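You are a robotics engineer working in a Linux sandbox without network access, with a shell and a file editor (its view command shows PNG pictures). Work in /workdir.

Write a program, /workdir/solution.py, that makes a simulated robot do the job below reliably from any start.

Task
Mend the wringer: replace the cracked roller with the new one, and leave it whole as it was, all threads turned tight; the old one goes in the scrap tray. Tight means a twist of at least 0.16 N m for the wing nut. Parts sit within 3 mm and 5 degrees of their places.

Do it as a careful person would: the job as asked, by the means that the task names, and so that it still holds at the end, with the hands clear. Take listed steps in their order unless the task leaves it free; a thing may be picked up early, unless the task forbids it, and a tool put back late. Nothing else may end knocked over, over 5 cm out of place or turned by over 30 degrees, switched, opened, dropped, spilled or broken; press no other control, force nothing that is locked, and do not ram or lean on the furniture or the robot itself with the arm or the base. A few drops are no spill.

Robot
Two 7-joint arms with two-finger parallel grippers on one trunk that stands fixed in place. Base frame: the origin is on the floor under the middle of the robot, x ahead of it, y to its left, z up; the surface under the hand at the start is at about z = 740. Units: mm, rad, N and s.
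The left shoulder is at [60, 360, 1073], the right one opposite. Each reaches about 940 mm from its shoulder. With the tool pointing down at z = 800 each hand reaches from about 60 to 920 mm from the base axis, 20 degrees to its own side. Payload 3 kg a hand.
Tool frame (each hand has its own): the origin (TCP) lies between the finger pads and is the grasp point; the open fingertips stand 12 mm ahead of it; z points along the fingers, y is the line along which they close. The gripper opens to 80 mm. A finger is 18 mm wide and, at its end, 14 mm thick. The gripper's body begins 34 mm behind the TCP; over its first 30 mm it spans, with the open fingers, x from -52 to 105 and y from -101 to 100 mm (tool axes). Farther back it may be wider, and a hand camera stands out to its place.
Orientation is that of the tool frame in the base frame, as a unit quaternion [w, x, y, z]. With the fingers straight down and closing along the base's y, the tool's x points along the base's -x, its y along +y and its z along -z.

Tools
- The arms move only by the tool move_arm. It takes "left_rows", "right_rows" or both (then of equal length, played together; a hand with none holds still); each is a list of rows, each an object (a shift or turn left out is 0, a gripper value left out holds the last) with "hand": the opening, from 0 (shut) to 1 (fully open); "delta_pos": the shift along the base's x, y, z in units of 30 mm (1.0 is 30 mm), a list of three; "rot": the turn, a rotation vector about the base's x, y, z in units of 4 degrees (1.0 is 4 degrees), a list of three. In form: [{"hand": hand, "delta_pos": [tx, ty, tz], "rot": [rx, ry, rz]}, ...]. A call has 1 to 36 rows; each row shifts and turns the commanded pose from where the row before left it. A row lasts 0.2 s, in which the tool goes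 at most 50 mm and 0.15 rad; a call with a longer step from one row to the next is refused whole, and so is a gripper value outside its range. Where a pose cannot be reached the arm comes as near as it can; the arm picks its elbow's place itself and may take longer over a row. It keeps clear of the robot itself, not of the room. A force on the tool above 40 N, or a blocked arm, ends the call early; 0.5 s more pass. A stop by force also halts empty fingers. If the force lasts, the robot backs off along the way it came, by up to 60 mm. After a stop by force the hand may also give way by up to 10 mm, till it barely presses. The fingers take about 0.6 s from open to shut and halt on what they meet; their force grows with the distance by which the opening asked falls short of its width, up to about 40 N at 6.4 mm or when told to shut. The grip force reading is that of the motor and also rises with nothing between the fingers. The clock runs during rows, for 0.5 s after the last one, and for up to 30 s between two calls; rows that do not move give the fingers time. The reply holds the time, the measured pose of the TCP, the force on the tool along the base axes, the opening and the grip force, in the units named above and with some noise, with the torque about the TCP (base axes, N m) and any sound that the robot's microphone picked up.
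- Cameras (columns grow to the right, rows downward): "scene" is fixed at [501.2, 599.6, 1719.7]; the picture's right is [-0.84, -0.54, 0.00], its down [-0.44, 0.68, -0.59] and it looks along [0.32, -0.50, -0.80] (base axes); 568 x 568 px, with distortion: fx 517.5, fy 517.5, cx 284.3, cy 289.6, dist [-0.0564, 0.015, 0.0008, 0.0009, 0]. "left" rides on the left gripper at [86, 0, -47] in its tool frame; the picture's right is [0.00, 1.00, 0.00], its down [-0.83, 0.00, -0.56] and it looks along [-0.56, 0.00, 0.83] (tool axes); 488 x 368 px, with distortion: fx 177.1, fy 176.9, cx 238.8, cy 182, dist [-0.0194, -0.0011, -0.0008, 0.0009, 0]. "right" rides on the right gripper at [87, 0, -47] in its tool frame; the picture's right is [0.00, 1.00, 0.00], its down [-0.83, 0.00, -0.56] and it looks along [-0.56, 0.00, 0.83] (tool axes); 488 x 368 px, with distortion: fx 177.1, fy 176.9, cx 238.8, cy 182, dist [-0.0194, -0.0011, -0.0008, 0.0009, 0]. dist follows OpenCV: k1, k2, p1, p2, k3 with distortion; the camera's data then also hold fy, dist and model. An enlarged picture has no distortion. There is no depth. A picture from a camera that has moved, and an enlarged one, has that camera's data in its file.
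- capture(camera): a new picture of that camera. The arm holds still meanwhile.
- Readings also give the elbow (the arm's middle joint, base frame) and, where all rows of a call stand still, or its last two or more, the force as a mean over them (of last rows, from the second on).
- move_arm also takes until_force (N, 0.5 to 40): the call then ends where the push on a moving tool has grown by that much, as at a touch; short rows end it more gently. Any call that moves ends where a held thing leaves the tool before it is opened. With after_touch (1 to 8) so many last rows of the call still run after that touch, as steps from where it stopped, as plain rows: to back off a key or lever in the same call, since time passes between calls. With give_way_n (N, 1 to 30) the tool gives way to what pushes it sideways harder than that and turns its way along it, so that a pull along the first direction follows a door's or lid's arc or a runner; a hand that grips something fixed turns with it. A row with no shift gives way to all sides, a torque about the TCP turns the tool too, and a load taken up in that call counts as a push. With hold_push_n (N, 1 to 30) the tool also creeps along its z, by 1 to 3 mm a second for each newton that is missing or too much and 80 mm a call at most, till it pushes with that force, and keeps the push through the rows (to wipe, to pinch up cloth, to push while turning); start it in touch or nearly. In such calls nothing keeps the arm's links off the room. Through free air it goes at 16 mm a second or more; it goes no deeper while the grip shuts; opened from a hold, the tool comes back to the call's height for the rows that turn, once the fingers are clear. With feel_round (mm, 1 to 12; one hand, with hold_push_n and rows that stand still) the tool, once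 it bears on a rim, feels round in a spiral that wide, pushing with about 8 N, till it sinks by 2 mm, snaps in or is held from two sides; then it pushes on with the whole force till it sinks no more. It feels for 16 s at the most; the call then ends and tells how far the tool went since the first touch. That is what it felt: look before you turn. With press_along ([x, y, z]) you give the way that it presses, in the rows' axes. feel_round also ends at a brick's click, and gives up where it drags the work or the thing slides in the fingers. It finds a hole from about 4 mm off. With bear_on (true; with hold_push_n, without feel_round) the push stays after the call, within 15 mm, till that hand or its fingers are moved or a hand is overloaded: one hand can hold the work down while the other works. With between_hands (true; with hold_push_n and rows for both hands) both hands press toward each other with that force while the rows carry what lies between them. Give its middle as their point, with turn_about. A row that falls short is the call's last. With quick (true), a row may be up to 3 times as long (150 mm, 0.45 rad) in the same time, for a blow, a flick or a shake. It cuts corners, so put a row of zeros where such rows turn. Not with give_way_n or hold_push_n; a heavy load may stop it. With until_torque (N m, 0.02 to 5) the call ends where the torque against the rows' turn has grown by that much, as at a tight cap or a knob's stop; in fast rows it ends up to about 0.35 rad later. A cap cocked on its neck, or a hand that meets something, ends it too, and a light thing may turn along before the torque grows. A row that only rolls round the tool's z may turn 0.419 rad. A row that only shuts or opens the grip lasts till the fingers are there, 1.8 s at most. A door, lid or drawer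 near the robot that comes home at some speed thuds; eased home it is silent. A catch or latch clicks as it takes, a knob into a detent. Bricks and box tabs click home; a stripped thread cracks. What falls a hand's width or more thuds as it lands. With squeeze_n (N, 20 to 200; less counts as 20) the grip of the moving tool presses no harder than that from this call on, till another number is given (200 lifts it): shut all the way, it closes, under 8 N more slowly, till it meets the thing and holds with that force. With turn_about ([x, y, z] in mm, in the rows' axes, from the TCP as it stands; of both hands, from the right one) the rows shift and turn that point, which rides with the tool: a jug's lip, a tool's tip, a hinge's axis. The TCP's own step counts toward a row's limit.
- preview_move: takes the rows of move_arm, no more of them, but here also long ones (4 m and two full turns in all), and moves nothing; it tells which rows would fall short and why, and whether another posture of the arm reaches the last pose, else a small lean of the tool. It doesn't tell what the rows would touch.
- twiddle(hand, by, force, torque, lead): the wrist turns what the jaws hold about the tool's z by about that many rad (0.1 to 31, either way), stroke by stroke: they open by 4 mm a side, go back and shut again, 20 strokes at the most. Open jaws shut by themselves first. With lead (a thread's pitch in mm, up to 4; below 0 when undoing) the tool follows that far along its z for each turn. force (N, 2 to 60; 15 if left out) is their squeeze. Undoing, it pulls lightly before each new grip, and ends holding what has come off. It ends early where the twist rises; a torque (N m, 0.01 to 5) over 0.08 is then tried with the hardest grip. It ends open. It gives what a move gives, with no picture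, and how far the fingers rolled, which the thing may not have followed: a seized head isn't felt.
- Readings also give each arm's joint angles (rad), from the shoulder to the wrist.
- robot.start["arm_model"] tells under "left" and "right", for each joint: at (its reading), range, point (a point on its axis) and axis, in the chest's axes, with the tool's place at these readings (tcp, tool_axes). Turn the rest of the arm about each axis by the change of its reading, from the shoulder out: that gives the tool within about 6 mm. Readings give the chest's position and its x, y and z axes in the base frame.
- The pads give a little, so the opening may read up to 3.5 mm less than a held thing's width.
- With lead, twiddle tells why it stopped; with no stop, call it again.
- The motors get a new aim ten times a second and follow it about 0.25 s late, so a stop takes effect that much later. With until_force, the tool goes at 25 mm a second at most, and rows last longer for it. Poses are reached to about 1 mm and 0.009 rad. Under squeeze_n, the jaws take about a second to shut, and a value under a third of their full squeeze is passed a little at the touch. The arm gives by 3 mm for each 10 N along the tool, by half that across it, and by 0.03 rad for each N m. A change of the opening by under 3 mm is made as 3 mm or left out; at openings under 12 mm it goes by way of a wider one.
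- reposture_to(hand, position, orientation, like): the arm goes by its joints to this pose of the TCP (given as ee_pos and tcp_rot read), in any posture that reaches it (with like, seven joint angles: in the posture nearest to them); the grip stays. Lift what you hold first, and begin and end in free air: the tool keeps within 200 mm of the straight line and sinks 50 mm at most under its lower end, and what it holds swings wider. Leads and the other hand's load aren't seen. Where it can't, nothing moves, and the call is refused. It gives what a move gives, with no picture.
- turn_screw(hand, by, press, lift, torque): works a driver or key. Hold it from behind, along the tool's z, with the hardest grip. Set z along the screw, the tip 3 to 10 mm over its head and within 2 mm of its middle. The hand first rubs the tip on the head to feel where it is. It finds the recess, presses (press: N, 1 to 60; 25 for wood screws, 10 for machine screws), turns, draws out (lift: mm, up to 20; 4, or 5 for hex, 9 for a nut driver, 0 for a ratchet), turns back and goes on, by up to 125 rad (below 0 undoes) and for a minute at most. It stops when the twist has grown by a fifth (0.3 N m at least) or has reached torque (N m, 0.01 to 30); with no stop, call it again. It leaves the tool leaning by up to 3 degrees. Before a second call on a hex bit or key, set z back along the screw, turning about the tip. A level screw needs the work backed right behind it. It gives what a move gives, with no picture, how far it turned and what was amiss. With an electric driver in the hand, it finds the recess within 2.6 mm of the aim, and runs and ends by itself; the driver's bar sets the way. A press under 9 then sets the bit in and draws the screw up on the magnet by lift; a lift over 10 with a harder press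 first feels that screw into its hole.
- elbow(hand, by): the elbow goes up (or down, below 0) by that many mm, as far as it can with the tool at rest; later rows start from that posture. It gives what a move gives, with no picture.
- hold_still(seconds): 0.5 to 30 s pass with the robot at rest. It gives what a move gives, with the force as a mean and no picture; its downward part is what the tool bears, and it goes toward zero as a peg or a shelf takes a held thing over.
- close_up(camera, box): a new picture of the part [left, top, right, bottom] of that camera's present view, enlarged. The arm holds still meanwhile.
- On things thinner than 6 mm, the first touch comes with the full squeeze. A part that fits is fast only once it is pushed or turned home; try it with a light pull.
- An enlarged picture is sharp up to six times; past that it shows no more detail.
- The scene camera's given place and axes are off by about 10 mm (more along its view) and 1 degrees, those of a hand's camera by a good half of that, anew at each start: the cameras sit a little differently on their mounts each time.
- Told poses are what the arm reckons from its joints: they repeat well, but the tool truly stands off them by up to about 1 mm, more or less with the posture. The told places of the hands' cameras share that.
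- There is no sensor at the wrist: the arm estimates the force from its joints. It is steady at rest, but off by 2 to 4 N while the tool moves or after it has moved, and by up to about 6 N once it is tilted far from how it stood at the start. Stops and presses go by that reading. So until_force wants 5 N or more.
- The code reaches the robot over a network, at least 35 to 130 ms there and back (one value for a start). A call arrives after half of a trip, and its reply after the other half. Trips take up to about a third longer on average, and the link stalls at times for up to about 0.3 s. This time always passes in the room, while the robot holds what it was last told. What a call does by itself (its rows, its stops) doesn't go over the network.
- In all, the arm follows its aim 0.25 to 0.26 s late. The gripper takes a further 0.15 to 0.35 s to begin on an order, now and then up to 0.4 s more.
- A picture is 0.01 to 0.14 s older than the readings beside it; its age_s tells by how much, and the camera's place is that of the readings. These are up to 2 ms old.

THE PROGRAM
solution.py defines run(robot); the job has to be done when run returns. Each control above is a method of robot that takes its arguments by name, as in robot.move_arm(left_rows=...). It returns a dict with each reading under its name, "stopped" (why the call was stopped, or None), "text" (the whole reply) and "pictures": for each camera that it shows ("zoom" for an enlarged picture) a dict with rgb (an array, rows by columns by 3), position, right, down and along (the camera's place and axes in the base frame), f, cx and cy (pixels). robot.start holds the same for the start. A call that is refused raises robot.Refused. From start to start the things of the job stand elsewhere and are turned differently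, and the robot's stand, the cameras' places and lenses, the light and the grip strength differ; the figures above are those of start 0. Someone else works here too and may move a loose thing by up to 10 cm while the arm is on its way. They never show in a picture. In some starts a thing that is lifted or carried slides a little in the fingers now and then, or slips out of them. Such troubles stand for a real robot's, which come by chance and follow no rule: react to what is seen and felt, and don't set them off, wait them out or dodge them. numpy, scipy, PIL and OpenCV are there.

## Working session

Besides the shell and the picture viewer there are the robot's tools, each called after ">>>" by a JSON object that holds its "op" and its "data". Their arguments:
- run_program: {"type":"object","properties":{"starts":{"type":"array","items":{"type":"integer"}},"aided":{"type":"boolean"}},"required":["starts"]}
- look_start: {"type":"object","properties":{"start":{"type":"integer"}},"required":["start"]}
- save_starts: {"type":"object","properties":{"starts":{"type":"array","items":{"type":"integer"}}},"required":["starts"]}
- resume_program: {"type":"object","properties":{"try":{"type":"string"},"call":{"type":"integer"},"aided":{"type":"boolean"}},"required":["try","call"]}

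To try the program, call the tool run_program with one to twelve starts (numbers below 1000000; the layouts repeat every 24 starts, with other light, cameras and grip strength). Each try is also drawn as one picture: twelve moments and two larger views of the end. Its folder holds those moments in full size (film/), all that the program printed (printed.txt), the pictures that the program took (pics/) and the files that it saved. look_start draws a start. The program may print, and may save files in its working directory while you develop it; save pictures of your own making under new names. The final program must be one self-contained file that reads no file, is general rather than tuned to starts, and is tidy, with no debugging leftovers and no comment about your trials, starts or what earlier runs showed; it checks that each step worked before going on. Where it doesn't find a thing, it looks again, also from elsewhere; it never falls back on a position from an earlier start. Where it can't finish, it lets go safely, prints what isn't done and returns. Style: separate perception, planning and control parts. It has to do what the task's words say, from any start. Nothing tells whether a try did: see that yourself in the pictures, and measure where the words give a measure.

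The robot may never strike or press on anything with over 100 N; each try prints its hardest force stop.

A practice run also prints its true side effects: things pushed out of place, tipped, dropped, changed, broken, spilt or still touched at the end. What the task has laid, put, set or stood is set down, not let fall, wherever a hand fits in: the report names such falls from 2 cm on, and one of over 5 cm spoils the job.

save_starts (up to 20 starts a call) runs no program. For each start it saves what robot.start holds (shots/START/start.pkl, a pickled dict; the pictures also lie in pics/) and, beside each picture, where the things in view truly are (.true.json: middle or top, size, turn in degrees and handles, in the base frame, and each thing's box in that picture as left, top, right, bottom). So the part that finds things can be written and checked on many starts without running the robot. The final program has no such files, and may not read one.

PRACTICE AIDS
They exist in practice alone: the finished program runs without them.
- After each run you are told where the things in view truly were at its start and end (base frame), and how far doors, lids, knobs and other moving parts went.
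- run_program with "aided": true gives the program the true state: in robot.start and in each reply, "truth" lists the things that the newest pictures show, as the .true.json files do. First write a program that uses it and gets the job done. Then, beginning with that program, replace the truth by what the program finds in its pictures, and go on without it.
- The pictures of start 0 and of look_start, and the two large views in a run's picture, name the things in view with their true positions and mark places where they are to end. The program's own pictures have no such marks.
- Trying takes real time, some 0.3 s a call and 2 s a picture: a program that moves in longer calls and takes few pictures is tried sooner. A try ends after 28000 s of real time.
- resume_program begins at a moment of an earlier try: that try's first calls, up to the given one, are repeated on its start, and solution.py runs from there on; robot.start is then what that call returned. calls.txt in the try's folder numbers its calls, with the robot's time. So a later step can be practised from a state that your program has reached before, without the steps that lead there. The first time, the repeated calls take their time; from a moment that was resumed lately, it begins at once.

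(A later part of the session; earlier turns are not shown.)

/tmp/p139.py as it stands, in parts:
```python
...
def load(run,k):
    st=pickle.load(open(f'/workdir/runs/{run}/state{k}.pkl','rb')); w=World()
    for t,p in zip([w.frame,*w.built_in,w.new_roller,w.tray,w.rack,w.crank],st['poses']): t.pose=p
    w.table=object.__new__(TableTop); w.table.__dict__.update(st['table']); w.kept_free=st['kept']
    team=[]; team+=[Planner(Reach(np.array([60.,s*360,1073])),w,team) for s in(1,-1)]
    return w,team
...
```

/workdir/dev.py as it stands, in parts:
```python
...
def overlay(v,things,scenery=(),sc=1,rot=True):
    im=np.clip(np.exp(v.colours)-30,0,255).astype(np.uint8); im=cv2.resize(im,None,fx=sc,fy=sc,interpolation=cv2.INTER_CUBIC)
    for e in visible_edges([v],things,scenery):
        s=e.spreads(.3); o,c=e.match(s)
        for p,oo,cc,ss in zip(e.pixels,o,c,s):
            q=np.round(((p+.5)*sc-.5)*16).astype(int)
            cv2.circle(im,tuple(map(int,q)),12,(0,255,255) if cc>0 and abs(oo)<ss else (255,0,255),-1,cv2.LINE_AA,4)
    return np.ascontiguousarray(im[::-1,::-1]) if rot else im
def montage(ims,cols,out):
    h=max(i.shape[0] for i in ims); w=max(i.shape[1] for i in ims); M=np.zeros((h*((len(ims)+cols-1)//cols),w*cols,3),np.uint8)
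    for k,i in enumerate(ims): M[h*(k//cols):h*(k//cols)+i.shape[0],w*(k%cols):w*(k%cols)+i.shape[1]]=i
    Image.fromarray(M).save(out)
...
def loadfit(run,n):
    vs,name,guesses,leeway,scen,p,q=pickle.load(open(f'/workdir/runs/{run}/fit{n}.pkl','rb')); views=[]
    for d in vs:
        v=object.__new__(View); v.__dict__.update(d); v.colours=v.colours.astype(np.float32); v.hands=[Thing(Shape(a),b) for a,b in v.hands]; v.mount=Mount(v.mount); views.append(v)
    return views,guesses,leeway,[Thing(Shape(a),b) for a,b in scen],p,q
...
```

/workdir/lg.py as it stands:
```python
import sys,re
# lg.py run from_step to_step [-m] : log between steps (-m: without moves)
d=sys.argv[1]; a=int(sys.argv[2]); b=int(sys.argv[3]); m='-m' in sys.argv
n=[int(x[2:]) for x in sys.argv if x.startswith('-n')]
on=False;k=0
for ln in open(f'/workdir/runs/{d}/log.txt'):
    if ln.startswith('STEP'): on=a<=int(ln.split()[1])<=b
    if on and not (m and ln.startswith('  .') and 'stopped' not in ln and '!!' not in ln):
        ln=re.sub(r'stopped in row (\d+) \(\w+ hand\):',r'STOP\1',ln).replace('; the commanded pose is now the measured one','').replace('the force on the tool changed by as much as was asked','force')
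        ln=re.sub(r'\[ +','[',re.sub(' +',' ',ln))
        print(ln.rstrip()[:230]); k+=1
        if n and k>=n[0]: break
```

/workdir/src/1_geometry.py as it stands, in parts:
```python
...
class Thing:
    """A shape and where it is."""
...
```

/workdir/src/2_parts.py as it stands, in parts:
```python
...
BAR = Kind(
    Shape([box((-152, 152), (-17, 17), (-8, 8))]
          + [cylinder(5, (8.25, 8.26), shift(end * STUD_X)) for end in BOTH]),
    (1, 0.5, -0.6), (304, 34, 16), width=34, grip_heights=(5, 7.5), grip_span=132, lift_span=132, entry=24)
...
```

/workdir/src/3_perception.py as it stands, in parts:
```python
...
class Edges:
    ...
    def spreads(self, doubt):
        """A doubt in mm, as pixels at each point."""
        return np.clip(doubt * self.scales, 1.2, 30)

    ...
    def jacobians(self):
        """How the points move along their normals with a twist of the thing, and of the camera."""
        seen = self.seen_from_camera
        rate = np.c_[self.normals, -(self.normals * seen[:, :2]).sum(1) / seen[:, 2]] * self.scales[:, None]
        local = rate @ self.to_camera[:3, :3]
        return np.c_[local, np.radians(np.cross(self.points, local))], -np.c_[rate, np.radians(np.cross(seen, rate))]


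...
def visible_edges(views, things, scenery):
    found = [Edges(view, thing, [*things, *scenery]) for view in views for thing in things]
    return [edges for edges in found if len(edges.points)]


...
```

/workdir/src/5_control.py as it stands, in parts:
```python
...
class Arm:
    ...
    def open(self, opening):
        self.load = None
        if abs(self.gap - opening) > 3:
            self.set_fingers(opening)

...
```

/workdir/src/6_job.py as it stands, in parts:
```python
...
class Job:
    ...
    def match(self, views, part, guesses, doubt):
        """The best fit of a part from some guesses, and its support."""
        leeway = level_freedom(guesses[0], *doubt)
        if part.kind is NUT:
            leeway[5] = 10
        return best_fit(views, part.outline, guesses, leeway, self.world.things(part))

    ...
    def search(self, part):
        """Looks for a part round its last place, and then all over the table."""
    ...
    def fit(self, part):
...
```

```bash
cd /workdir; grep CAL runs/053_start171/log.txt; python3 lg.py 053_start171 7 8 -m -n60 | grep -v sightings | cut -c1-170 | head -36; for s in 165 170 173 176; do echo == $s; grep CAL runs/053_start$s/log.txt; python3 lg.py 053_start$s 8 8 | grep "sight bar\|STOP\|Setback\|done" | cut -c1-120; done
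```

```text
CAL q=0.90 [719.8 -0.1 739.8|89.9 p0.0 r0.0] [2.97, -6.87, -1.49, -0.12, 0.47, 0.26]
CAL q=0.86 [721.0 0.2 740.1|89.8 p0.1 r-0.1] [-2.54, 0.17, 4.31, -0.06, 0.27, 0.25]
STEP 7 fit the bearing yoke call 299 t=562.6
 fit57 confirm yoke q=0.93 [724.0 542.8 762.8|-165.0 p-0.2 r-0.0] from [724.3 542.9 762.7|-165.0 p-0.2 r0.0] n1 0.1s
 fit58 inspect_grip yoke q=0.91 [721.7 542.3 786.6|-164.7 p-0.9 r0.1] from [723.2 542.6 786.5|-165.0 p-0.1 r0.0] n5 0.5s
 .309 t586 l n36 [689. 473.4 834.9] y-11.8 F[0.5 0.1 0.2] Tz0.16 g0.0 j7=-0.29 STOP6 the held thing left the tool
Setback (fit the bearing yoke): the bearing yoke slipped out of the fingers.
 fit71 <genexpr> yoke q=0.96 [706.3 543.7 752.6|171.3 p0.2 r89.3] from [706.4 543.7 752.5|171.2 p0.1 r89.3] n1 0.1s
 fit72 confirm yoke q=0.84 [706.0 541.5 752.1|171.7 p-0.3 r89.2] from [706.3 543.7 753.3|171.3 p0.2 r89.8] n1 0.1s
 fit73 inspect_grip yoke q=0.91 [705.9 542.4 776.7|171.3 p0.0 r84.9] from [705.9 541.0 777.0|171.7 p-0.2 r89.2] n5 0.4s
 fit74 inspect_grip yoke q=0.94 [713.6 544.2 796.1|-165.1 p0.8 r5.4] from [713.9 543.5 794.3|-165.4 p0.4 r11.1] n5 0.4s
 .334 t628 l n16 [604. 503.4 759.2] y-75.2 F[-0.2 1.4 1.1] Tz0.07 g16.0 j7=-0.59 STOP16 force; the commanded pose now lies on the row's line, as far along as t
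 fit87 <genexpr> yoke q=0.89 [713.3 542.7 762.6|13.4 p-0.1 r-0.3] from [713.3 542.7 762.8|13.5 p-0.0 r-0.7] n1 0.2s
 fit88 confirm yoke q=0.98 [713.0 542.4 762.8|13.3 p-0.1 r-0.0] from [713.3 542.7 763.0|13.4 p-0.1 r0.0] n1 0.1s
 fit89 inspect_grip yoke q=0.91 [712.7 542.2 786.8|13.0 p-0.6 r0.1] from [712.7 542.4 787.2|13.3 p-0.2 r-0.0] n5 0.6s
 fit90 inspect_grip yoke q=0.93 [720.0 -0.5 920.2|89.9 p-0.0 r-0.0] from [719.8 -0.5 920.5|90.0 p-0.0 r-0.1] n5 0.6s
 fit91 sight yoke q=0.93 [719.4 0.2 921.2|90.1 p0.0 r-0.2] from [719.5 -0.3 920.9|90.0 p0.0 r-0.1] n1 0.1s
 .367 t682 l n16 [721. -0.7 915.8] y-90.3 F[0.9 0.2 1.5] Tz0.13 g21.8 j7=-0.96 STOP4 force; the commanded pose now lies on the row's line, as far along as th
 .370 t687 l n16 [719.8 0.5 888.5] y-90.3 F[-0.7 2. 2.7] Tz0.11 g21.8 j7=-0.95 STOP13 force; the commanded pose now lies on the row's line, as far along as t
 fit92 sight yoke q=0.97 [720.3 0.9 875.1|89.7 p0.1 r-0.6] from [719.7 1.0 874.9|89.8 p0.1 r-0.1] n1 0.2s
 done [720.3 0.9 875.1|89.7 p0.1 r-0.6] truth []
STEP 8 fit the pressure bar call 378 t=695.0
 fit93 confirm bar q=0.85 [674.4 -446.4 749.5|119.8 p-0.3 r0.2] from [688.8 -438.6 748.8|119.7 p-0.3 r0.0] n1 0.1s
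 fit94 confirm bar q=0.83 [674.1 -446.5 749.6|119.8 p-0.2 r0.2] from [674.4 -446.4 749.5|119.8 p-0.3 r0.2] n1 0.1s
 fit95 inspect_grip bar q=1.00 [675.1 -446.4 773.6|119.4 p0.2 r0.1] from [675.0 -445.8 774.8|119.8 p0.0 r0.0] n5 0.5s
 fit96 inspect_grip bar q=0.99 [720.6 0.6 945.3|89.0 p0.2 r-0.1] from [720.9 0.0 946.5|89.4 p-0.2 r-0.0] n5 0.5s
 fit97 sight bar q=0.58 [720.2 0.4 946.2|90.3 p0.4 r0.0] from [720.1 0.4 947.5|90.1 p-0.1 r0.0] n1 0.1s
 fit98 inspect_grip bar q=0.99 [701.2 -451.6 776.2|119.0 p0.2 r0.1] from [701.3 -451.5 777.4|119.4 p-0.1 r0.1] n5 0.5s
 .404 t752 r n15 [700.5 -451.8 753.8] y119.4 F[2.9 -0.6 0.4] Tz0.11 g33.5 j7=-2.08 STOP12 force; the commanded pose now lies on the row's line, as far along as
 fit99 confirm bar q=0.84 [700.4 -450.9 748.9|119.3 p-0.3 r0.1] from [700.4 -451.7 747.9|119.9 p0.0 r0.0] n1 0.1s
Setback (fit the pressure bar): the pressure bar cannot be made out over the wringer.
 fit100 confirm bar q=0.83 [700.7 -451.0 749.1|119.3 p-0.3 r0.1] from [700.4 -450.9 748.9|119.3 p-0.3 r0.1] n1 0.1s
 fit101 inspect_grip bar q=0.99 [701.3 -451.0 773.4|119.0 p0.3 r0.1] from [701.5 -450.9 773.8|119.3 p-0.1 r0.1] n5 0.4s
 fit102 inspect_grip bar q=0.99 [721.1 0.1 946.9|89.8 p0.6 r-0.1] from [721.4 0.7 947.4|90.1 p0.2 r-0.1] n5 0.4s
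 fit103 sight bar q=0.50 [720.7 -0.0 946.8|90.6 p0.9 r0.1] from [720.5 0.5 947.8|90.1 p0.1 r-0.0] n1 0.1s
 fit104 inspect_grip bar q=1.00 [699.6 -451.5 776.5|119.6 p3.8 r-0.3] from [699.8 -451.4 777.5|119.7 p-0.2 r-0.3] n5 0.4s
 .433 t808 r n15 [700.2 -450.9 754.7] y120.2 F[1.1 -0.3 1.7] Tz-0.08 g33.5 j7=-2.02 STOP13 force; the commanded pose now lies on the row's line, as far along as
 fit105 confirm bar q=0.82 [700.2 -450.8 748.7|120.0 p-0.4 r0.0] from [700.0 -451.1 747.9|119.9 p0.0 r0.0] n1 0.1s
== 165
CAL q=0.84 [718.2 -99.2 740.1|89.9 p0.0 r0.1] [-0.29, -2.97, -8.69, 0.01, -0.05, 0.35]
CAL q=0.84 [719.0 -100.9 739.8|89.9 p-0.1 r0.1] [4.36, 1.6, 4.77, 0.01, -0.28, 0.67]
 .342 t649 r n15 [761.8 -606. 752.2] y14.8 F[-0.2 0.6 0.1] Tz0.11 g56.1 j7=-0.58 STOP15 force; the commanded pose now li
 fit65 sight bar q=0.96 [718.2 -100.7 947.0|90.0 p0.5 r0.1] from [718.5 -100.0 947.8|90.0 p-0.3 r0.2] n1 0.1s
 .358 t679 r n15 [719.1 -99.1 916.8] y89.7 F[0.1 0.8 -0.2] Tz0.04 g33.7 j7=-1.01 STOP10 force; the commanded pose now li
 .359 t681 r n9 [719.4 -99.3 916.8] y89.6 F[0. 0.4 0.3] Tz0.03 g33.7 j7=-1.01 STOP4 force; the commanded pose now lies o
Setback (fit the pressure bar): the pressure bar caught by one end and turned in the fingers.
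 fit68 sight bar q=0.84 [718.1 -101.1 948.8|89.8 p0.3 r0.0] from [719.0 -99.6 948.2|89.7 p-0.1 r-0.0] n1 0.1s
 .373 t697 r n15 [719.9 -96.3 934. ] y89.7 F[0.4 0.1 -0.4] Tz-0.01 g33.7 j7=-1.04 STOP4 force; the commanded pose now li
 .376 t700 r n15 [719.3 -98.6 924.5] y89.8 F[0.4 -1.4 -0.2] Tz0.08 g33.7 j7=-1.05 STOP6 force; the commanded pose now li
 .380 t704 r n15 [720.4 -95.6 933.9] y89.7 F[1.6 -0.1 -0.3] Tz0.11 g33.7 j7=-1.04 STOP3 force; the commanded pose now li
 .383 t709 r n15 [719.5 -99.5 916.5] y89.8 F[0.7 0.1 1.3] Tz0.13 g33.7 j7=-1.04 STOP9 force; the commanded pose now lies
 .384 t710 r n9 [719.6 -99.7 916.5] y89.7 F[0.1 0. 0.7] Tz0.17 g33.7 j7=-1.04 STOP5 force; the commanded pose now lies o
Setback (fit the pressure bar): the pressure bar caught by one end and turned in the fingers.
 fit72 sight bar q=0.96 [717.9 -97.8 948.6|89.7 p0.4 r0.2] from [718.5 -99.7 947.9|89.7 p0.1 r0.2] n1 0.1s
 .398 t727 r n15 [719.2 -99.9 916.6] y90.2 F[1.1 0.7 0.7] Tz-0.15 g33.7 j7=-1.09 STOP10 force; the commanded pose now li
 .399 t729 r n9 [719.2 -99.9 916.6] y90.1 F[0.6 0.3 1. ] Tz-0.06 g33.7 j7=-1.09 STOP5 force; the commanded pose now lies
Setback (fit the pressure bar): the pressure bar caught by one end and turned in the fingers.
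 fit75 sight bar q=0.90 [717.8 -99.1 948.8|89.7 p0.1 r-0.0] from [719.0 -99.4 948.0|89.6 p-0.1 r-0.1] n1 0.1s
 .413 t746 r n15 [720.9 -99.8 916.4] y89.8 F[1.3 -0.5 0.8] Tz0.04 g33.7 j7=-1.06 STOP9 force; the commanded pose now lie
Setback (fit the pressure bar): the pressure bar caught by one end and turned in the fingers.
 fit78 sight bar q=0.96 [718.2 -100.4 948.8|89.9 p0.1 r0.4] from [719.1 -99.8 948.3|89.9 p-0.1 r0.5] n1 0.1s
 .427 t764 r n15 [720.4 -99.1 909.2] y89.8 F[1. 0.7 -0.7] Tz0.20 g33.7 j7=-1.02 STOP14 force; the commanded pose now lie
 fit79 sight bar q=0.94 [718.4 -100.3 905.5|89.7 p-0.0 r-0.9] from [719.8 -100.0 906.0|89.9 p0.1 r-0.1] n1 0.2s
 done [718.4 -100.3 905.5|89.7 p-0.0 r-0.9] truth []
== 170
CAL q=0.89 [770.2 50.7 739.8|90.0 p0.0 r-0.0] [-0.08, -0.62, -7.54, -0.17, -0.24, -0.07]
CAL q=0.85 [770.2 50.3 739.7|89.9 p0.0 r-0.0] [1.17, -0.14, -11.14, 0.14, 0.14, -0.39]
 fit63 sight bar q=0.93 [770.8 51.5 949.1|89.7 p0.0 r0.3] from [771.1 51.1 948.2|89.8 p0.0 r0.0] n1 0.1s
 .337 t592 l n15 [770.7 61.8 917.4] y-89.8 F[-0.8 0.3 1.3] Tz0.08 g33.7 j7=-1.05 STOP9 force; the commanded pose now lie
 .338 t594 l n9 [770.7 61.7 917.4] y-89.8 F[-0.8 1. 1.3] Tz0.10 g33.7 j7=-1.05 STOP5 force; the commanded pose now lies 
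Setback (fit the pressure bar): the pressure bar caught by one end and turned in the fingers.
 fit66 sight bar q=0.85 [769.7 50.1 948.8|89.9 p0.2 r-0.3] from [770.4 50.3 948.1|89.9 p0.1 r-0.4] n1 0.1s
 .352 t609 l n15 [770.1 62.5 925.8] y-89.9 F[0.9 -0.6 0.5] Tz0.13 g33.7 j7=-1.03 STOP6 force; the commanded pose now lie
 .356 t614 l n15 [770.6 61.4 911. ] y-89.9 F[2.7 0.3 -1.1] Tz0.25 g33.7 j7=-1.03 STOP14 force; the commanded pose now li
 fit68 sight bar q=0.93 [769.6 50.6 905.8|90.0 p0.1 r-0.9] from [770.5 49.9 906.3|90.0 p0.2 r0.1] n1 0.2s
 done [769.6 50.6 905.8|90.0 p0.1 r-0.9] truth []
== 173
CAL q=0.88 [719.0 51.9 739.7|90.0 p0.2 r0.1] [-5.66, -2.89, 3.44, 0.1, 0.45, 0.81]
CAL q=0.86 [720.2 49.9 739.7|90.0 p0.1 r0.0] [-4.76, -0.26, 2.92, 0.21, 0.32, -0.02]
 .324 t599 l n15 [604. 487.1 751.7] y-90.0 F[-2.1 1.6 2.6] Tz-0.07 g55.9 j7=-1.51 STOP15 force; the commanded pose now l
 fit64 sight bar q=0.88 [720.1 50.4 947.8|89.9 p-0.2 r-0.0] from [720.1 51.0 947.5|89.9 p0.1 r-0.1] n1 0.1s
 .339 t627 l n15 [720.3 51.3 917.6] y-90.3 F[-0.8 2. 2.8] Tz-0.14 g33.7 j7=-0.95 STOP8 force; the commanded pose now lie
Setback (fit the pressure bar): the pressure bar caught by one end and turned in the fingers.
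 fit67 sight bar q=0.86 [719.7 50.0 947.7|90.0 p-0.0 r-0.2] from [719.8 50.0 948.0|89.9 p0.1 r-0.1] n1 0.1s
 .353 t644 l n15 [720.1 52.7 925. ] y-90.0 F[-1.1 1.2 3.9] Tz-0.05 g33.7 j7=-0.98 STOP6 force; the commanded pose now li
 .357 t648 l n15 [720. 50.6 925. ] y-90.0 F[-1.8 1.5 1.9] Tz-0.03 g33.7 j7=-0.98 STOP6 force; the commanded pose now lie
 .361 t653 l n15 [719.2 52.8 924.9] y-90.3 F[-0.3 0.7 3. ] Tz0.15 g33.7 j7=-0.99 STOP6 force; the commanded pose now lie
 .365 t657 l n15 [720. 50.5 924.6] y-90.2 F[-1.3 3.5 1.9] Tz0.02 g33.7 j7=-0.98 STOP6 force; the commanded pose now lies
 .369 t663 l n15 [719.2 51.2 917.3] y-90.2 F[-1.3 2.9 3.2] Tz0.00 g33.7 j7=-0.98 STOP9 force; the commanded pose now lie
Setback (fit the pressure bar): the pressure bar caught by one end and turned in the fingers.
 fit74 sight bar q=0.88 [720.2 50.7 947.8|90.3 p0.1 r0.1] from [720.5 50.4 948.0|90.2 p0.2 r0.2] n1 0.1s
 .383 t679 l n15 [721.2 51.2 929.2] y-89.7 F[-1.7 2.4 2.8] Tz0.03 g33.7 j7=-0.96 STOP5 force; the commanded pose now lie
 .387 t685 l n15 [719.3 51.3 909.9] y-90.0 F[-1.3 1. 2.4] Tz-0.09 g33.7 j7=-0.94 STOP13 force; the commanded pose now li
 fit76 sight bar q=0.93 [720.5 51.3 905.8|90.0 p0.1 r0.6] from [719.4 50.7 906.2|90.0 p0.9 r-0.2] n1 0.2s
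 done [720.5 51.3 905.8|90.0 p0.1 r0.6] truth []
== 176
CAL q=0.82 [720.0 0.7 740.0|89.9 p0.0 r-0.0] [-1.2, 1.52, -10.51, -0.5, 0.39, 0.31]
CAL q=0.87 [718.5 1.1 739.8|90.0 p0.1 r0.1] [-3.75, -0.26, 3.59, 0.07, -0.06, 0.17]
 .330 t584 r n15 [784.1 -463.5 752.8] y14.7 F[-0.9 -0.5 0.1] Tz-0.04 g55.2 j7=-0.52 STOP15 force; the commanded pose now
 fit81 sight bar q=0.92 [718.9 1.4 948.1|89.8 p0.5 r-0.2] from [718.9 1.0 948.1|89.9 p0.2 r-0.1] n1 0.1s
 .346 t613 r n15 [719.3 0.6 925.4] y90.0 F[-0.6 -0.3 -1.5] Tz-0.05 g33.6 j7=-1.01 STOP6 force; the commanded pose now li
 .350 t617 r n15 [719.5 1.2 934.6] y90.0 F[0.5 -2.2 -0.8] Tz-0.13 g33.6 j7=-1.01 STOP4 force; the commanded pose now lie
 .353 t620 r n15 [719.3 -1.7 925.1] y90.5 F[-1.1 0.1 -1.9] Tz-0.10 g33.6 j7=-1.02 STOP6 force; the commanded pose now li
 .357 t624 r n15 [719. 2.4 934.4] y90.0 F[-0.3 -0.8 -0.4] Tz-0.07 g33.6 j7=-1.01 STOP3 force; the commanded pose now lie
 .360 t628 r n15 [719.6 -1.8 924.8] y90.0 F[0.2 0.2 -0.9] Tz-0.15 g33.6 j7=-1.01 STOP6 force; the commanded pose now lie
 .364 t633 r n15 [718.4 -0.2 917.4] y90.0 F[1.4 -0.2 -2.1] Tz-0.09 g33.6 j7=-1.01 STOP10 force; the commanded pose now l
 .365 t634 r n9 [718.4 -0.3 917.4] y90.0 F[0.7 -0.4 -2.4] Tz-0.10 g33.6 j7=-1.01 STOP5 force; the commanded pose now lie
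Setback (fit the pressure bar): the pressure bar caught by one end and turned in the fingers.
 fit87 sight bar q=0.93 [719.6 0.5 948.4|89.8 p0.0 r0.3] from [719.3 0.5 947.7|89.8 p0.0 r0.3] n1 0.1s
 .380 t651 r n15 [720. 0.2 924.5] y90.3 F[-0.8 -0.6 -1.5] Tz-0.10 g33.6 j7=-1.04 STOP6 force; the commanded pose now lie
 .384 t655 r n15 [719.7 0.4 924.7] y90.0 F[-1.1 -0.6 -2.9] Tz0.03 g33.6 j7=-1.03 STOP6 force; the commanded pose now lie
 .388 t659 r n15 [719. 1.5 934.2] y90.0 F[-0.7 0.2 -1.1] Tz-0.18 g33.6 j7=-1.03 STOP4 force; the commanded pose now lies
 .391 t663 r n15 [719.8 -1.1 916.6] y90.4 F[-1.4 1.1 -2.5] Tz0.00 g33.6 j7=-1.04 STOP9 force; the commanded pose now lie
 .392 t665 r n9 [719.4 -1.3 909.8] y90.4 F[0.4 -1.4 -0.3] Tz-0.08 g33.6 j7=-1.04 STOP8 force; the commanded pose now lie
 fit90 sight bar q=0.94 [719.3 -0.3 905.9|90.0 p-0.0 r0.1] from [719.5 -0.6 906.0|90.2 p0.3 r0.1] n1 0.2s
 done [719.3 -0.3 905.9|90.0 p-0.0 r0.1] truth []
```

View /workdir/runs/053_start171/fit103.jpg

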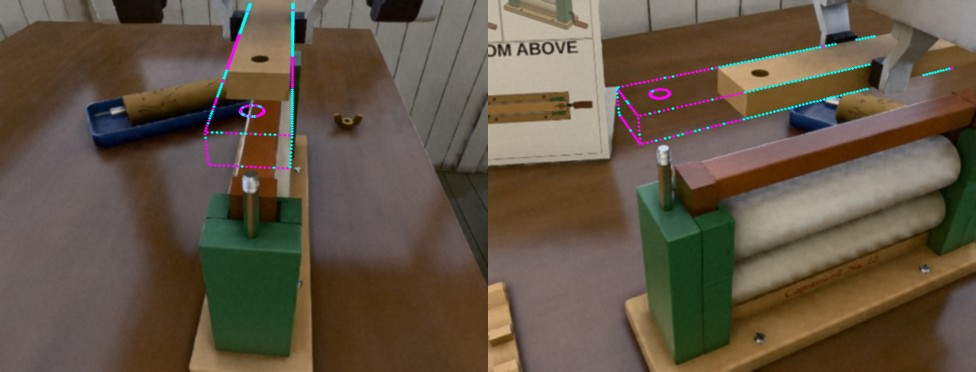

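```bash
cd /workdir && python3 - <<'EOF'
import glob,re,collections,numpy as np
for run in ('031','037','042','044','048','049','051','053'):
    n=collections.Counter(); tries=[]; q=[]
    for f in sorted(glob.glob(f'/workdir/runs/{run}_start*/log.txt')):
        step=-1; c=0
        for l in open(f):
            if l.startswith('STEP'): step=int(l.split()[1])
            if l.startswith('Setback'):
                for k in ('caught by one end','does not go in','cannot be made out','fingers missed','did not catch'):
                    if k in l: n[k]+=1
            if step==8:
                m=re.match(r'\s+\.\d+ t\d+ (\w) n(1[3-9]) \[\s*(\S+)\s+(\S+)\s+(\S+?)\s*\].*changed by',l)
                if m and float(m[5])>900: c+=1
                m=re.search(r'sight bar q=(\S+)',l)
                if m: q.append(float(m[1]))
        tries.append(c)
    print(run,dict(n),tries,np.sort(q)[:6])
EOF
```

```text
031 {} [0, 0, 0, 0, 0, 0, 0, 0, 0, 0, 0, 0] [0.85 0.88 0.93 0.93 0.93 0.93]
037 {'did not catch': 2, 'does not go in': 1} [1, 4, 0, 2, 0, 1, 1, 3, 1, 1, 1, 1] [0.87 0.9  0.91 0.93 0.94 0.94]
042 {'does not go in': 1, 'did not catch': 1, 'caught by one end': 6, 'fingers missed': 1} [1, 1, 0, 1, 3, 1, 2, 1, 5, 1, 1, 1] [0.84 0.87 0.88 0.88 0.91 0.91]
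044 {'did not catch': 1, 'caught by one end': 1, 'fingers missed': 1} [1, 1, 1, 3, 3, 3, 1, 0, 2, 3, 1, 3] [0.92 0.93 0.94 0.94 0.95 0.95]
048 {'did not catch': 1, 'caught by one end': 1, 'fingers missed': 1} [2, 1, 1, 0, 3, 1, 1, 0, 0, 3, 1, 1] [0.86 0.94 0.94 0.95 0.95 0.95]
049 {'caught by one end': 1, 'did not catch': 1} [1, 1, 3, 1, 3, 2, 1, 1, 1, 1, 1, 1] [0.89 0.91 0.91 0.92 0.93 0.93]
051 {'did not catch': 1, 'fingers missed': 1, 'does not go in': 1} [1, 1, 1, 1, 1, 1, 1, 1, 1, 1, 1, 1] [0.88 0.89 0.9  0.91 0.91 0.92]
053 {'caught by one end': 8, 'fingers missed': 2, 'cannot be made out': 10} [8, 1, 1, 1, 1, 3, 0, 1, 8, 1, 1, 10] [0.49 0.5  0.52 0.53 0.53 0.53]
```

```bash
cd /workdir && sed -n 30,60p dev.py; cat > /tmp/len.py <<'EOF'
exec(open('/workdir/dev.py').read())
import re,collections
def lengthwise(views,thing,scenery,tol):
    total=matched=0
    for e in visible_edges(views,[thing],scenery):
        sp=e.spreads(tol); o,c=e.match(sp)
        w=e.lengths*(e.jacobians()[0][:,0]/e.scales)**2
        total+=w.sum(); matched+=(w*np.sqrt(c)*(np.abs(o)<sp)).sum()
    return total,matched/max(total,1e-6)
R=[]
for f in sorted(glob.glob(sys.argv[1])):
    run=f.split('/')[-2]
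    for l in open(f):
        m=re.match(r'\s+fit(\d+) (confirm|revisit|sight|<genexpr>) (bar|yoke|roller|tray) q=(\S+)',l)
        if m and float(m[4])>0.55:
            views,shape,guesses,leeway,scenery,p,q=loadfit(run,int(m[1]))
            t,s=lengthwise(views,Thing(shape,p),scenery,0.3 if len(views)==1 else 0.55)
            R.append((m[2],m[3],run,int(m[1]),q,t,s))
pickle.dump(R,open(sys.argv[2],'wb'))
EOF
```

```text
def loadfit(run,n):
    vs,name,guesses,leeway,scen,p,q=pickle.load(open(f'/workdir/runs/{run}/fit{n}.pkl','rb')); views=[]
    for d in vs:
        v=object.__new__(View); v.__dict__.update(d); v.colours=v.colours.astype(np.float32); v.hands=[Thing(Shape(a),b) for a,b in v.hands]; v.mount=Mount(v.mount); views.append(v)
    return views,guesses,leeway,[Thing(Shape(a),b) for a,b in scen],p,q
def F(p): return f"[{p[0,3]:.1f} {p[1,3]:.1f} {p[2,3]:.1f}|{heading(p):.1f} p{np.degrees(np.arcsin(p[2,0])):.1f} t{angle_between(p[:3,2],Z):.1f}]"
```

```bash
cd /workdir && sed -i 's/views,shape,guesses,leeway,scenery,p,q=loadfit(run,int(m\[1\]))/views,guesses,leeway,scenery,p,q=loadfit(run,int(m[1])); k={"bar":BAR,"yoke":YOKE,"roller":NEW_ROLLER,"tray":TRAY}[m[3]]; shape=k.rim or k.shape/' /tmp/len.py && (timeout 550 python3 /tmp/len.py '/workdir/runs/05[13]_start*/log.txt' /tmp/l1.pkl & timeout 550 python3 /tmp/len.py '/workdir/runs/04[49]_start*/log.txt' /tmp/l2.pkl; wait); python3 - <<'EOF'
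import pickle,numpy as np,collections
R=pickle.load(open('/tmp/l1.pkl','rb'))+pickle.load(open('/tmp/l2.pkl','rb'))
G=collections.defaultdict(list)
for r in R: G[r[:2]].append(r)
for k,v in sorted(G.items()):
    t=np.array([r[5] for r in v]); s=np.array([r[6] for r in v])
    print(k,len(v),'total pct',np.percentile(t,[0,5,25,50]).round(0),'supp pct',np.percentile(s,[0,2,10,50]).round(2))
    for r in sorted(v,key=lambda r:r[6])[:40]:
        if r[6]<0.55 and not(r[2]=='053_start171' and r[3]>102): print('     ',r[2],r[3],'q%.2f t%.0f s%.2f'%r[4:])
EOF
```

```text
('<genexpr>', 'bar') 10 total pct [262. 270. 283. 293.] supp pct [0.56 0.56 0.58 0.81]
('<genexpr>', 'roller') 10 total pct [177. 254. 374. 395.] supp pct [0.19 0.26 0.5  0.7 ]
      049_start140 31 q0.62 t389 s0.19
      044_start110 60 q0.87 t380 s0.54
      049_start150 56 q0.86 t401 s0.54
('<genexpr>', 'tray') 5 total pct [298. 311. 364. 457.] supp pct [0.04 0.05 0.09 0.22]
      044_start119 62 q0.67 t558 s0.04
      044_start115 62 q0.60 t474 s0.16
      044_start119 67 q0.72 t364 s0.22
      044_start119 92 q0.74 t457 s0.36
('<genexpr>', 'yoke') 9 total pct [317. 325. 441. 588.] supp pct [0.85 0.86 0.89 0.93]
('confirm', 'bar') 169 total pct [ 7. 10. 13. 14.] supp pct [0.02 0.05 0.13 0.96]
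      053_start171 93 q0.85 t15 s0.06
      053_start171 94 q0.83 t15 s0.08
      053_start171 99 q0.84 t15 s0.09
      053_start171 100 q0.83 t15 s0.13
('confirm', 'roller') 198 total pct [ 8. 12. 47. 56.] supp pct [0.05 0.61 0.84 0.96]
      049_start152 50 q0.56 t162 s0.05
      044_start114 59 q0.68 t125 s0.53
      051_start158 61 q0.72 t173 s0.55
('confirm', 'tray') 116 total pct [ 0.  0.  2. 11.] supp pct [0.   0.   0.43 0.94]
      051_start159 68 q0.97 t1 s0.00
      044_start108 47 q0.99 t0 s0.00
      044_start109 47 q0.74 t0 s0.00
      051_start161 47 q1.00 t0 s0.00
      051_start163 122 q0.92 t4 s0.12
      051_start163 158 q0.93 t4 s0.27
      051_start153 47 q0.99 t1 s0.32
      051_start163 140 q0.90 t4 s0.32
      044_start118 47 q0.88 t1 s0.33
      044_start111 48 q1.00 t0 s0.41
      051_start160 47 q0.95 t2 s0.42
      051_start163 113 q0.94 t4 s0.42
      044_start110 47 q0.78 t2 s0.44
      044_start119 99 q0.91 t0 s0.50
      049_start150 47 q0.98 t1 s0.53
      051_start156 47 q0.90 t3 s0.55
('confirm', 'yoke') 151 total pct [ 6.  9. 13. 45.] supp pct [0.69 0.77 0.84 0.95]
('revisit', 'roller') 54 total pct [130. 161. 166. 170.] supp pct [0.57 0.62 0.65 0.78]
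('revisit', 'tray') 114 total pct [197. 210. 226. 238.] supp pct [0.63 0.78 0.91 0.95]
('sight', 'bar') 104 total pct [189. 193. 199. 204.] supp pct [0.17 0.42 0.84 0.95]
      053_start171 97 q0.58 t202 s0.18
      053_start165 68 q0.84 t199 s0.42
      053_start170 66 q0.85 t203 s0.43
('sight', 'roller') 94 total pct [15. 16. 25. 89.] supp pct [0.44 0.49 0.56 0.75]
      053_start166 61 q0.70 t142 s0.44
      044_start112 81 q0.73 t184 s0.45
      044_start116 54 q0.69 t149 s0.49
      051_start164 66 q0.73 t144 s0.50
      044_start119 106 q0.75 t191 s0.51
      049_start140 66 q0.72 t113 s0.51
      051_start160 54 q0.71 t147 s0.52
      053_start167 54 q0.74 t186 s0.52
('sight', 'yoke') 95 total pct [115. 118. 124. 246.] supp pct [0.69 0.72 0.84 0.92]
```

```bash
cd /workdir && python3 lg.py 053_start165 8 8 | cut -c1-135 | sed -n 8,92p | grep -v " l n"
```

```text
 .343 t650 r n2 [761.6 -606.3 752.3] y14.5 F[0.5 0.6 -0.2] Tz0.08 g56.1 j7=-0.58
 .344 t651 r n1 [761.6 -606.2 752.3] y14.5 F[0.5 0.5 -0.3] Tz0.08 g33.7 j7=-0.58
 .345 t654 r n12 [761.6 -606.4 777.3] y14.5 F[-0.1 -0.4 -1.5] Tz0.03 g33.7 j7=-0.58
 fit63 inspect_grip bar q=1.00 [761.0 -606.8 773.0|14.6 p-0.1 r0.1] from [761.4 -606.4 774.1|14.6 p-0.5 r0.0] n5 0.5s
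 .347 t664 r n36 [616.6 -100.1 898.7] y89.8 F[0.8 -0.4 -1.7] Tz0.12 g33.7 j7=-0.94
 .348 t666 r n9 [717.7 -100.3 950.6] y89.8 F[-1. -0.2 -2.1] Tz0.02 g33.7 j7=-1.03
 fit64 inspect_grip bar q=0.99 [717.6 -100.1 946.9|89.9 p0.2 r0.3] from [717.3 -100.1 948.0|89.9 p-0.2 r0.3] n5 0.5s
 .350 t668 r n2 [718.7 -99.8 951.2] y89.8 F[-1. -0.2 -1.8] Tz0.01 g33.7 j7=-1.03
 fit65 sight bar q=0.96 [718.2 -100.7 947.0|90.0 p0.5 r0.1] from [718.5 -100.0 947.8|90.0 p-0.3 r0.2] n1 0.1s
 .357 t677 r n2 [719.6 -99.4 937.6] y89.5 F[-0.3 -0.6 -1.9] Tz0.11 g33.7 j7=-1.02
 .358 t679 r n15 [719.1 -99.1 916.8] y89.7 F[0.1 0.8 -0.2] Tz0.04 g33.7 j7=-1.01 STOP10 force; the commanded pose now lies on the row's
 .359 t681 r n9 [719.4 -99.3 916.8] y89.6 F[0. 0.4 0.3] Tz0.03 g33.7 j7=-1.01 STOP4 force; the commanded pose now lies on the row's lin
 .360 t682 r n3 [719.3 -99.2 939.8] y89.6 F[-0.1 0.4 -1.4] Tz0.06 g33.7 j7=-1.02
 fit66 inspect_grip bar q=0.99 [719.0 -99.9 936.1|89.7 p-3.3 r0.3] from [718.4 -99.9 936.4|89.8 p-0.0 r0.2] n5 0.5s
Setback (fit the pressure bar): the pressure bar caught by one end and turned in the fingers.
 .362 t684 r n4 [719.4 -99.7 969.2] y89.6 F[-0.2 1.2 -2.8] Tz-0.10 g33.7 j7=-1.03
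 .363 t686 r n4 [718.6 -98.5 951.9] y89.7 F[0.5 0.9 -1.6] Tz0.00 g33.7 j7=-1.06
 fit67 inspect_grip bar q=0.98 [717.9 -100.0 948.6|89.7 p0.5 r0.3] from [717.9 -99.6 948.6|89.7 p0.5 r0.3] n5 0.5s
 .365 t688 r n2 [718.2 -99.1 952.4] y89.7 F[0.7 1.1 -1.4] Tz0.01 g33.7 j7=-1.06
 fit68 sight bar q=0.84 [718.1 -101.1 948.8|89.8 p0.3 r0.0] from [719.0 -99.6 948.2|89.7 p-0.1 r-0.0] n1 0.1s
 .372 t695 r n2 [719.5 -96.5 938.2] y89.7 F[-0.3 0.5 -0.7] Tz-0.06 g33.7 j7=-1.04
 .373 t697 r n15 [719.9 -96.3 934. ] y89.7 F[0.4 0.1 -0.4] Tz-0.01 g33.7 j7=-1.04 STOP4 force; the commanded pose now lies on the row's
 .374 t698 r n2 [720. -96.3 939.7] y89.8 F[0.3 0. -1.5] Tz-0.01 g33.7 j7=-1.05
 .375 t699 r n2 [719.7 -99. 937.2] y89.8 F[0.4 -0.5 -1.6] Tz0.00 g33.7 j7=-1.05
 .376 t700 r n15 [719.3 -98.6 924.5] y89.8 F[0.4 -1.4 -0.2] Tz0.08 g33.7 j7=-1.05 STOP6 force; the commanded pose now lies on the row's
 .377 t702 r n2 [719. -98.5 939.9] y89.7 F[0.9 -0.7 -2.2] Tz-0.05 g33.7 j7=-1.05
 fit69 inspect_grip bar q=0.99 [718.5 -100.6 936.1|89.7 p-0.2 r0.5] from [717.7 -100.6 936.6|89.9 p-0.1 r0.5] n5 0.5s
 .379 t703 r n2 [719.9 -95.8 937. ] y89.7 F[1.1 -0.5 -1.9] Tz0.06 g33.7 j7=-1.04
 .380 t704 r n15 [720.4 -95.6 933.9] y89.7 F[1.6 -0.1 -0.3] Tz0.11 g33.7 j7=-1.04 STOP3 force; the commanded pose now lies on the row's
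 .381 t706 r n2 [719.4 -95.6 939.2] y89.7 F[1.3 0.4 -1.8] Tz0.06 g33.7 j7=-1.05
 .382 t706 r n2 [719.2 -99.2 938. ] y89.8 F[0.8 0.7 -1.5] Tz-0.03 g33.7 j7=-1.05
 .383 t709 r n15 [719.5 -99.5 916.5] y89.8 F[0.7 0.1 1.3] Tz0.13 g33.7 j7=-1.04 STOP9 force; the commanded pose now lies on the row's l
 .384 t710 r n9 [719.6 -99.7 916.5] y89.7 F[0.1 0. 0.7] Tz0.17 g33.7 j7=-1.04 STOP5 force; the commanded pose now lies on the row's lin
 .385 t712 r n3 [719.4 -99.9 939.3] y89.8 F[0.6 -0.2 -1.1] Tz0.02 g33.7 j7=-1.05
 fit70 inspect_grip bar q=0.97 [719.0 -101.7 935.7|89.7 p-3.1 r0.1] from [718.2 -101.7 936.0|89.9 p0.0 r0.2] n5 0.5s
Setback (fit the pressure bar): the pressure bar caught by one end and turned in the fingers.
 .387 t714 r n4 [719. -99.7 969.3] y89.8 F[0.5 -0.7 -2. ] Tz-0.04 g33.7 j7=-1.06
 .388 t716 r n4 [718.3 -97.3 952.4] y89.8 F[-0.1 0.1 -1.5] Tz0.00 g33.7 j7=-1.09
 fit71 inspect_grip bar q=0.96 [718.0 -99.8 948.7|89.6 p0.2 r0.3] from [718.0 -99.8 948.8|89.6 p0.2 r0.3] n5 0.5s
 .390 t717 r n2 [718.3 -97.3 952. ] y89.8 F[-0.1 0.2 -1.4] Tz0.00 g33.7 j7=-1.09
 fit72 sight bar q=0.96 [717.9 -97.8 948.6|89.7 p0.4 r0.2] from [718.5 -99.7 947.9|89.7 p0.1 r0.2] n1 0.1s
 .397 t725 r n2 [718.5 -99.3 937.3] y89.8 F[0.4 -0.6 -1.3] Tz0.10 g33.7 j7=-1.08
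 .398 t727 r n15 [719.2 -99.9 916.6] y90.2 F[1.1 0.7 0.7] Tz-0.15 g33.7 j7=-1.09 STOP10 force; the commanded pose now lies on the row's
 .399 t729 r n9 [719.2 -99.9 916.6] y90.1 F[0.6 0.3 1. ] Tz-0.06 g33.7 j7=-1.09 STOP5 force; the commanded pose now lies on the row's l
 .400 t730 r n3 [718.5 -99.5 939.3] y90.1 F[1. 0.7 -2.9] Tz0.05 g33.7 j7=-1.09
 fit73 inspect_grip bar q=0.98 [718.5 -99.8 935.9|90.0 p2.8 r0.2] from [717.7 -99.8 936.4|90.0 p-0.1 r0.1] n5 0.5s
Setback (fit the pressure bar): the pressure bar caught by one end and turned in the fingers.
 .402 t732 r n4 [718.1 -99.5 969.4] y90.1 F[1.7 0.4 -2.6] Tz0.01 g33.7 j7=-1.09
 .403 t734 r n4 [718.6 -98.9 951.8] y89.7 F[0.7 0. -0.7] Tz0.05 g33.7 j7=-1.05
 fit74 inspect_grip bar q=0.98 [718.5 -99.7 948.5|89.6 p-0.3 r0.5] from [718.5 -99.3 948.4|89.6 p-0.3 r0.5] n5 0.4s
 .405 t736 r n2 [718.6 -98.9 951.4] y89.7 F[0.9 0.1 -0.5] Tz0.05 g33.7 j7=-1.05
 fit75 sight bar q=0.90 [717.8 -99.1 948.8|89.7 p0.1 r-0.0] from [719.0 -99.4 948.0|89.6 p-0.1 r-0.1] n1 0.1s
 .412 t744 r n2 [720.3 -100. 937.1] y89.7 F[0.8 0.1 -1.3] Tz0.02 g33.7 j7=-1.05
 .413 t746 r n15 [720.9 -99.8 916.4] y89.8 F[1.3 -0.5 0.8] Tz0.04 g33.7 j7=-1.06 STOP9 force; the commanded pose now lies on the row's 
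 .414 t747 r n3 [720.7 -99.7 938.6] y89.8 F[0.8 0.6 -2. ] Tz-0.03 g33.7 j7=-1.06
 fit76 inspect_grip bar q=0.99 [720.3 -99.8 935.4|89.9 p2.8 r0.0] from [719.2 -99.8 936.0|89.8 p0.2 r0.0] n5 0.4s
Setback (fit the pressure bar): the pressure bar caught by one end and turned in the fingers.
 .416 t749 r n4 [720.2 -100. 968.5] y89.8 F[0.7 1.4 -1.9] Tz-0.04 g33.7 j7=-1.06
 .417 t751 r n4 [718.6 -99.5 951.8] y89.8 F[0.7 0.1 -2.2] Tz0.05 g33.7 j7=-1.03
 fit77 inspect_grip bar q=0.99 [718.2 -100.0 948.3|89.9 p-0.1 r0.6] from [718.2 -99.6 948.4|89.9 p-0.1 r0.6] n5 0.4s
 .419 t753 r n2 [718.5 -99.5 951.7] y89.8 F[0.5 -0.2 -2. ] Tz0.06 g33.7 j7=-1.03
 fit78 sight bar q=0.96 [718.2 -100.4 948.8|89.9 p0.1 r0.4] from [719.1 -99.8 948.3|89.9 p-0.1 r0.5] n1 0.1s
 .426 t760 r n2 [719.5 -99.7 937.7] y89.8 F[0.2 0.4 -1.3] Tz0.05 g33.7 j7=-1.02
 .427 t764 r n15 [720.4 -99.1 909.2] y89.8 F[1. 0.7 -0.7] Tz0.20 g33.7 j7=-1.02 STOP14 force; the commanded pose now lies on the row's 
 .428 t765 r n1 [719.5 -99.5 909.1] y89.8 F[1. 0.8 -0.8] Tz0.16 g45.5 j7=-1.02
 .429 t767 r n6 [719.8 -98.5 978.8] y89.8 F[0.4 0.7 -1.1] Tz0.11 g45.5 j7=-1.04
 fit79 sight bar q=0.94 [718.4 -100.3 905.5|89.7 p-0.0 r-0.9] from [719.8 -100.0 906.0|89.9 p0.1 r-0.1] n1 0.2s
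 done [718.4 -100.3 905.5|89.7 p-0.0 r-0.9] truth []
```

```bash
cd /workdir && python3 - <<'EOF'
exec(open('/workdir/dev.py').read())
ims=[]
for n in (65,68):
    views,guesses,leeway,scen,p,q=loadfit('053_start165',n)
    fr=scen[0]
    for v in views: ims.append(overlay(v,[Thing(BAR.shape,p),fr],scen[1:],sc=1.6))
montage(ims,2,'/tmp/m.png')
EOF
```

```text
(no output)
```

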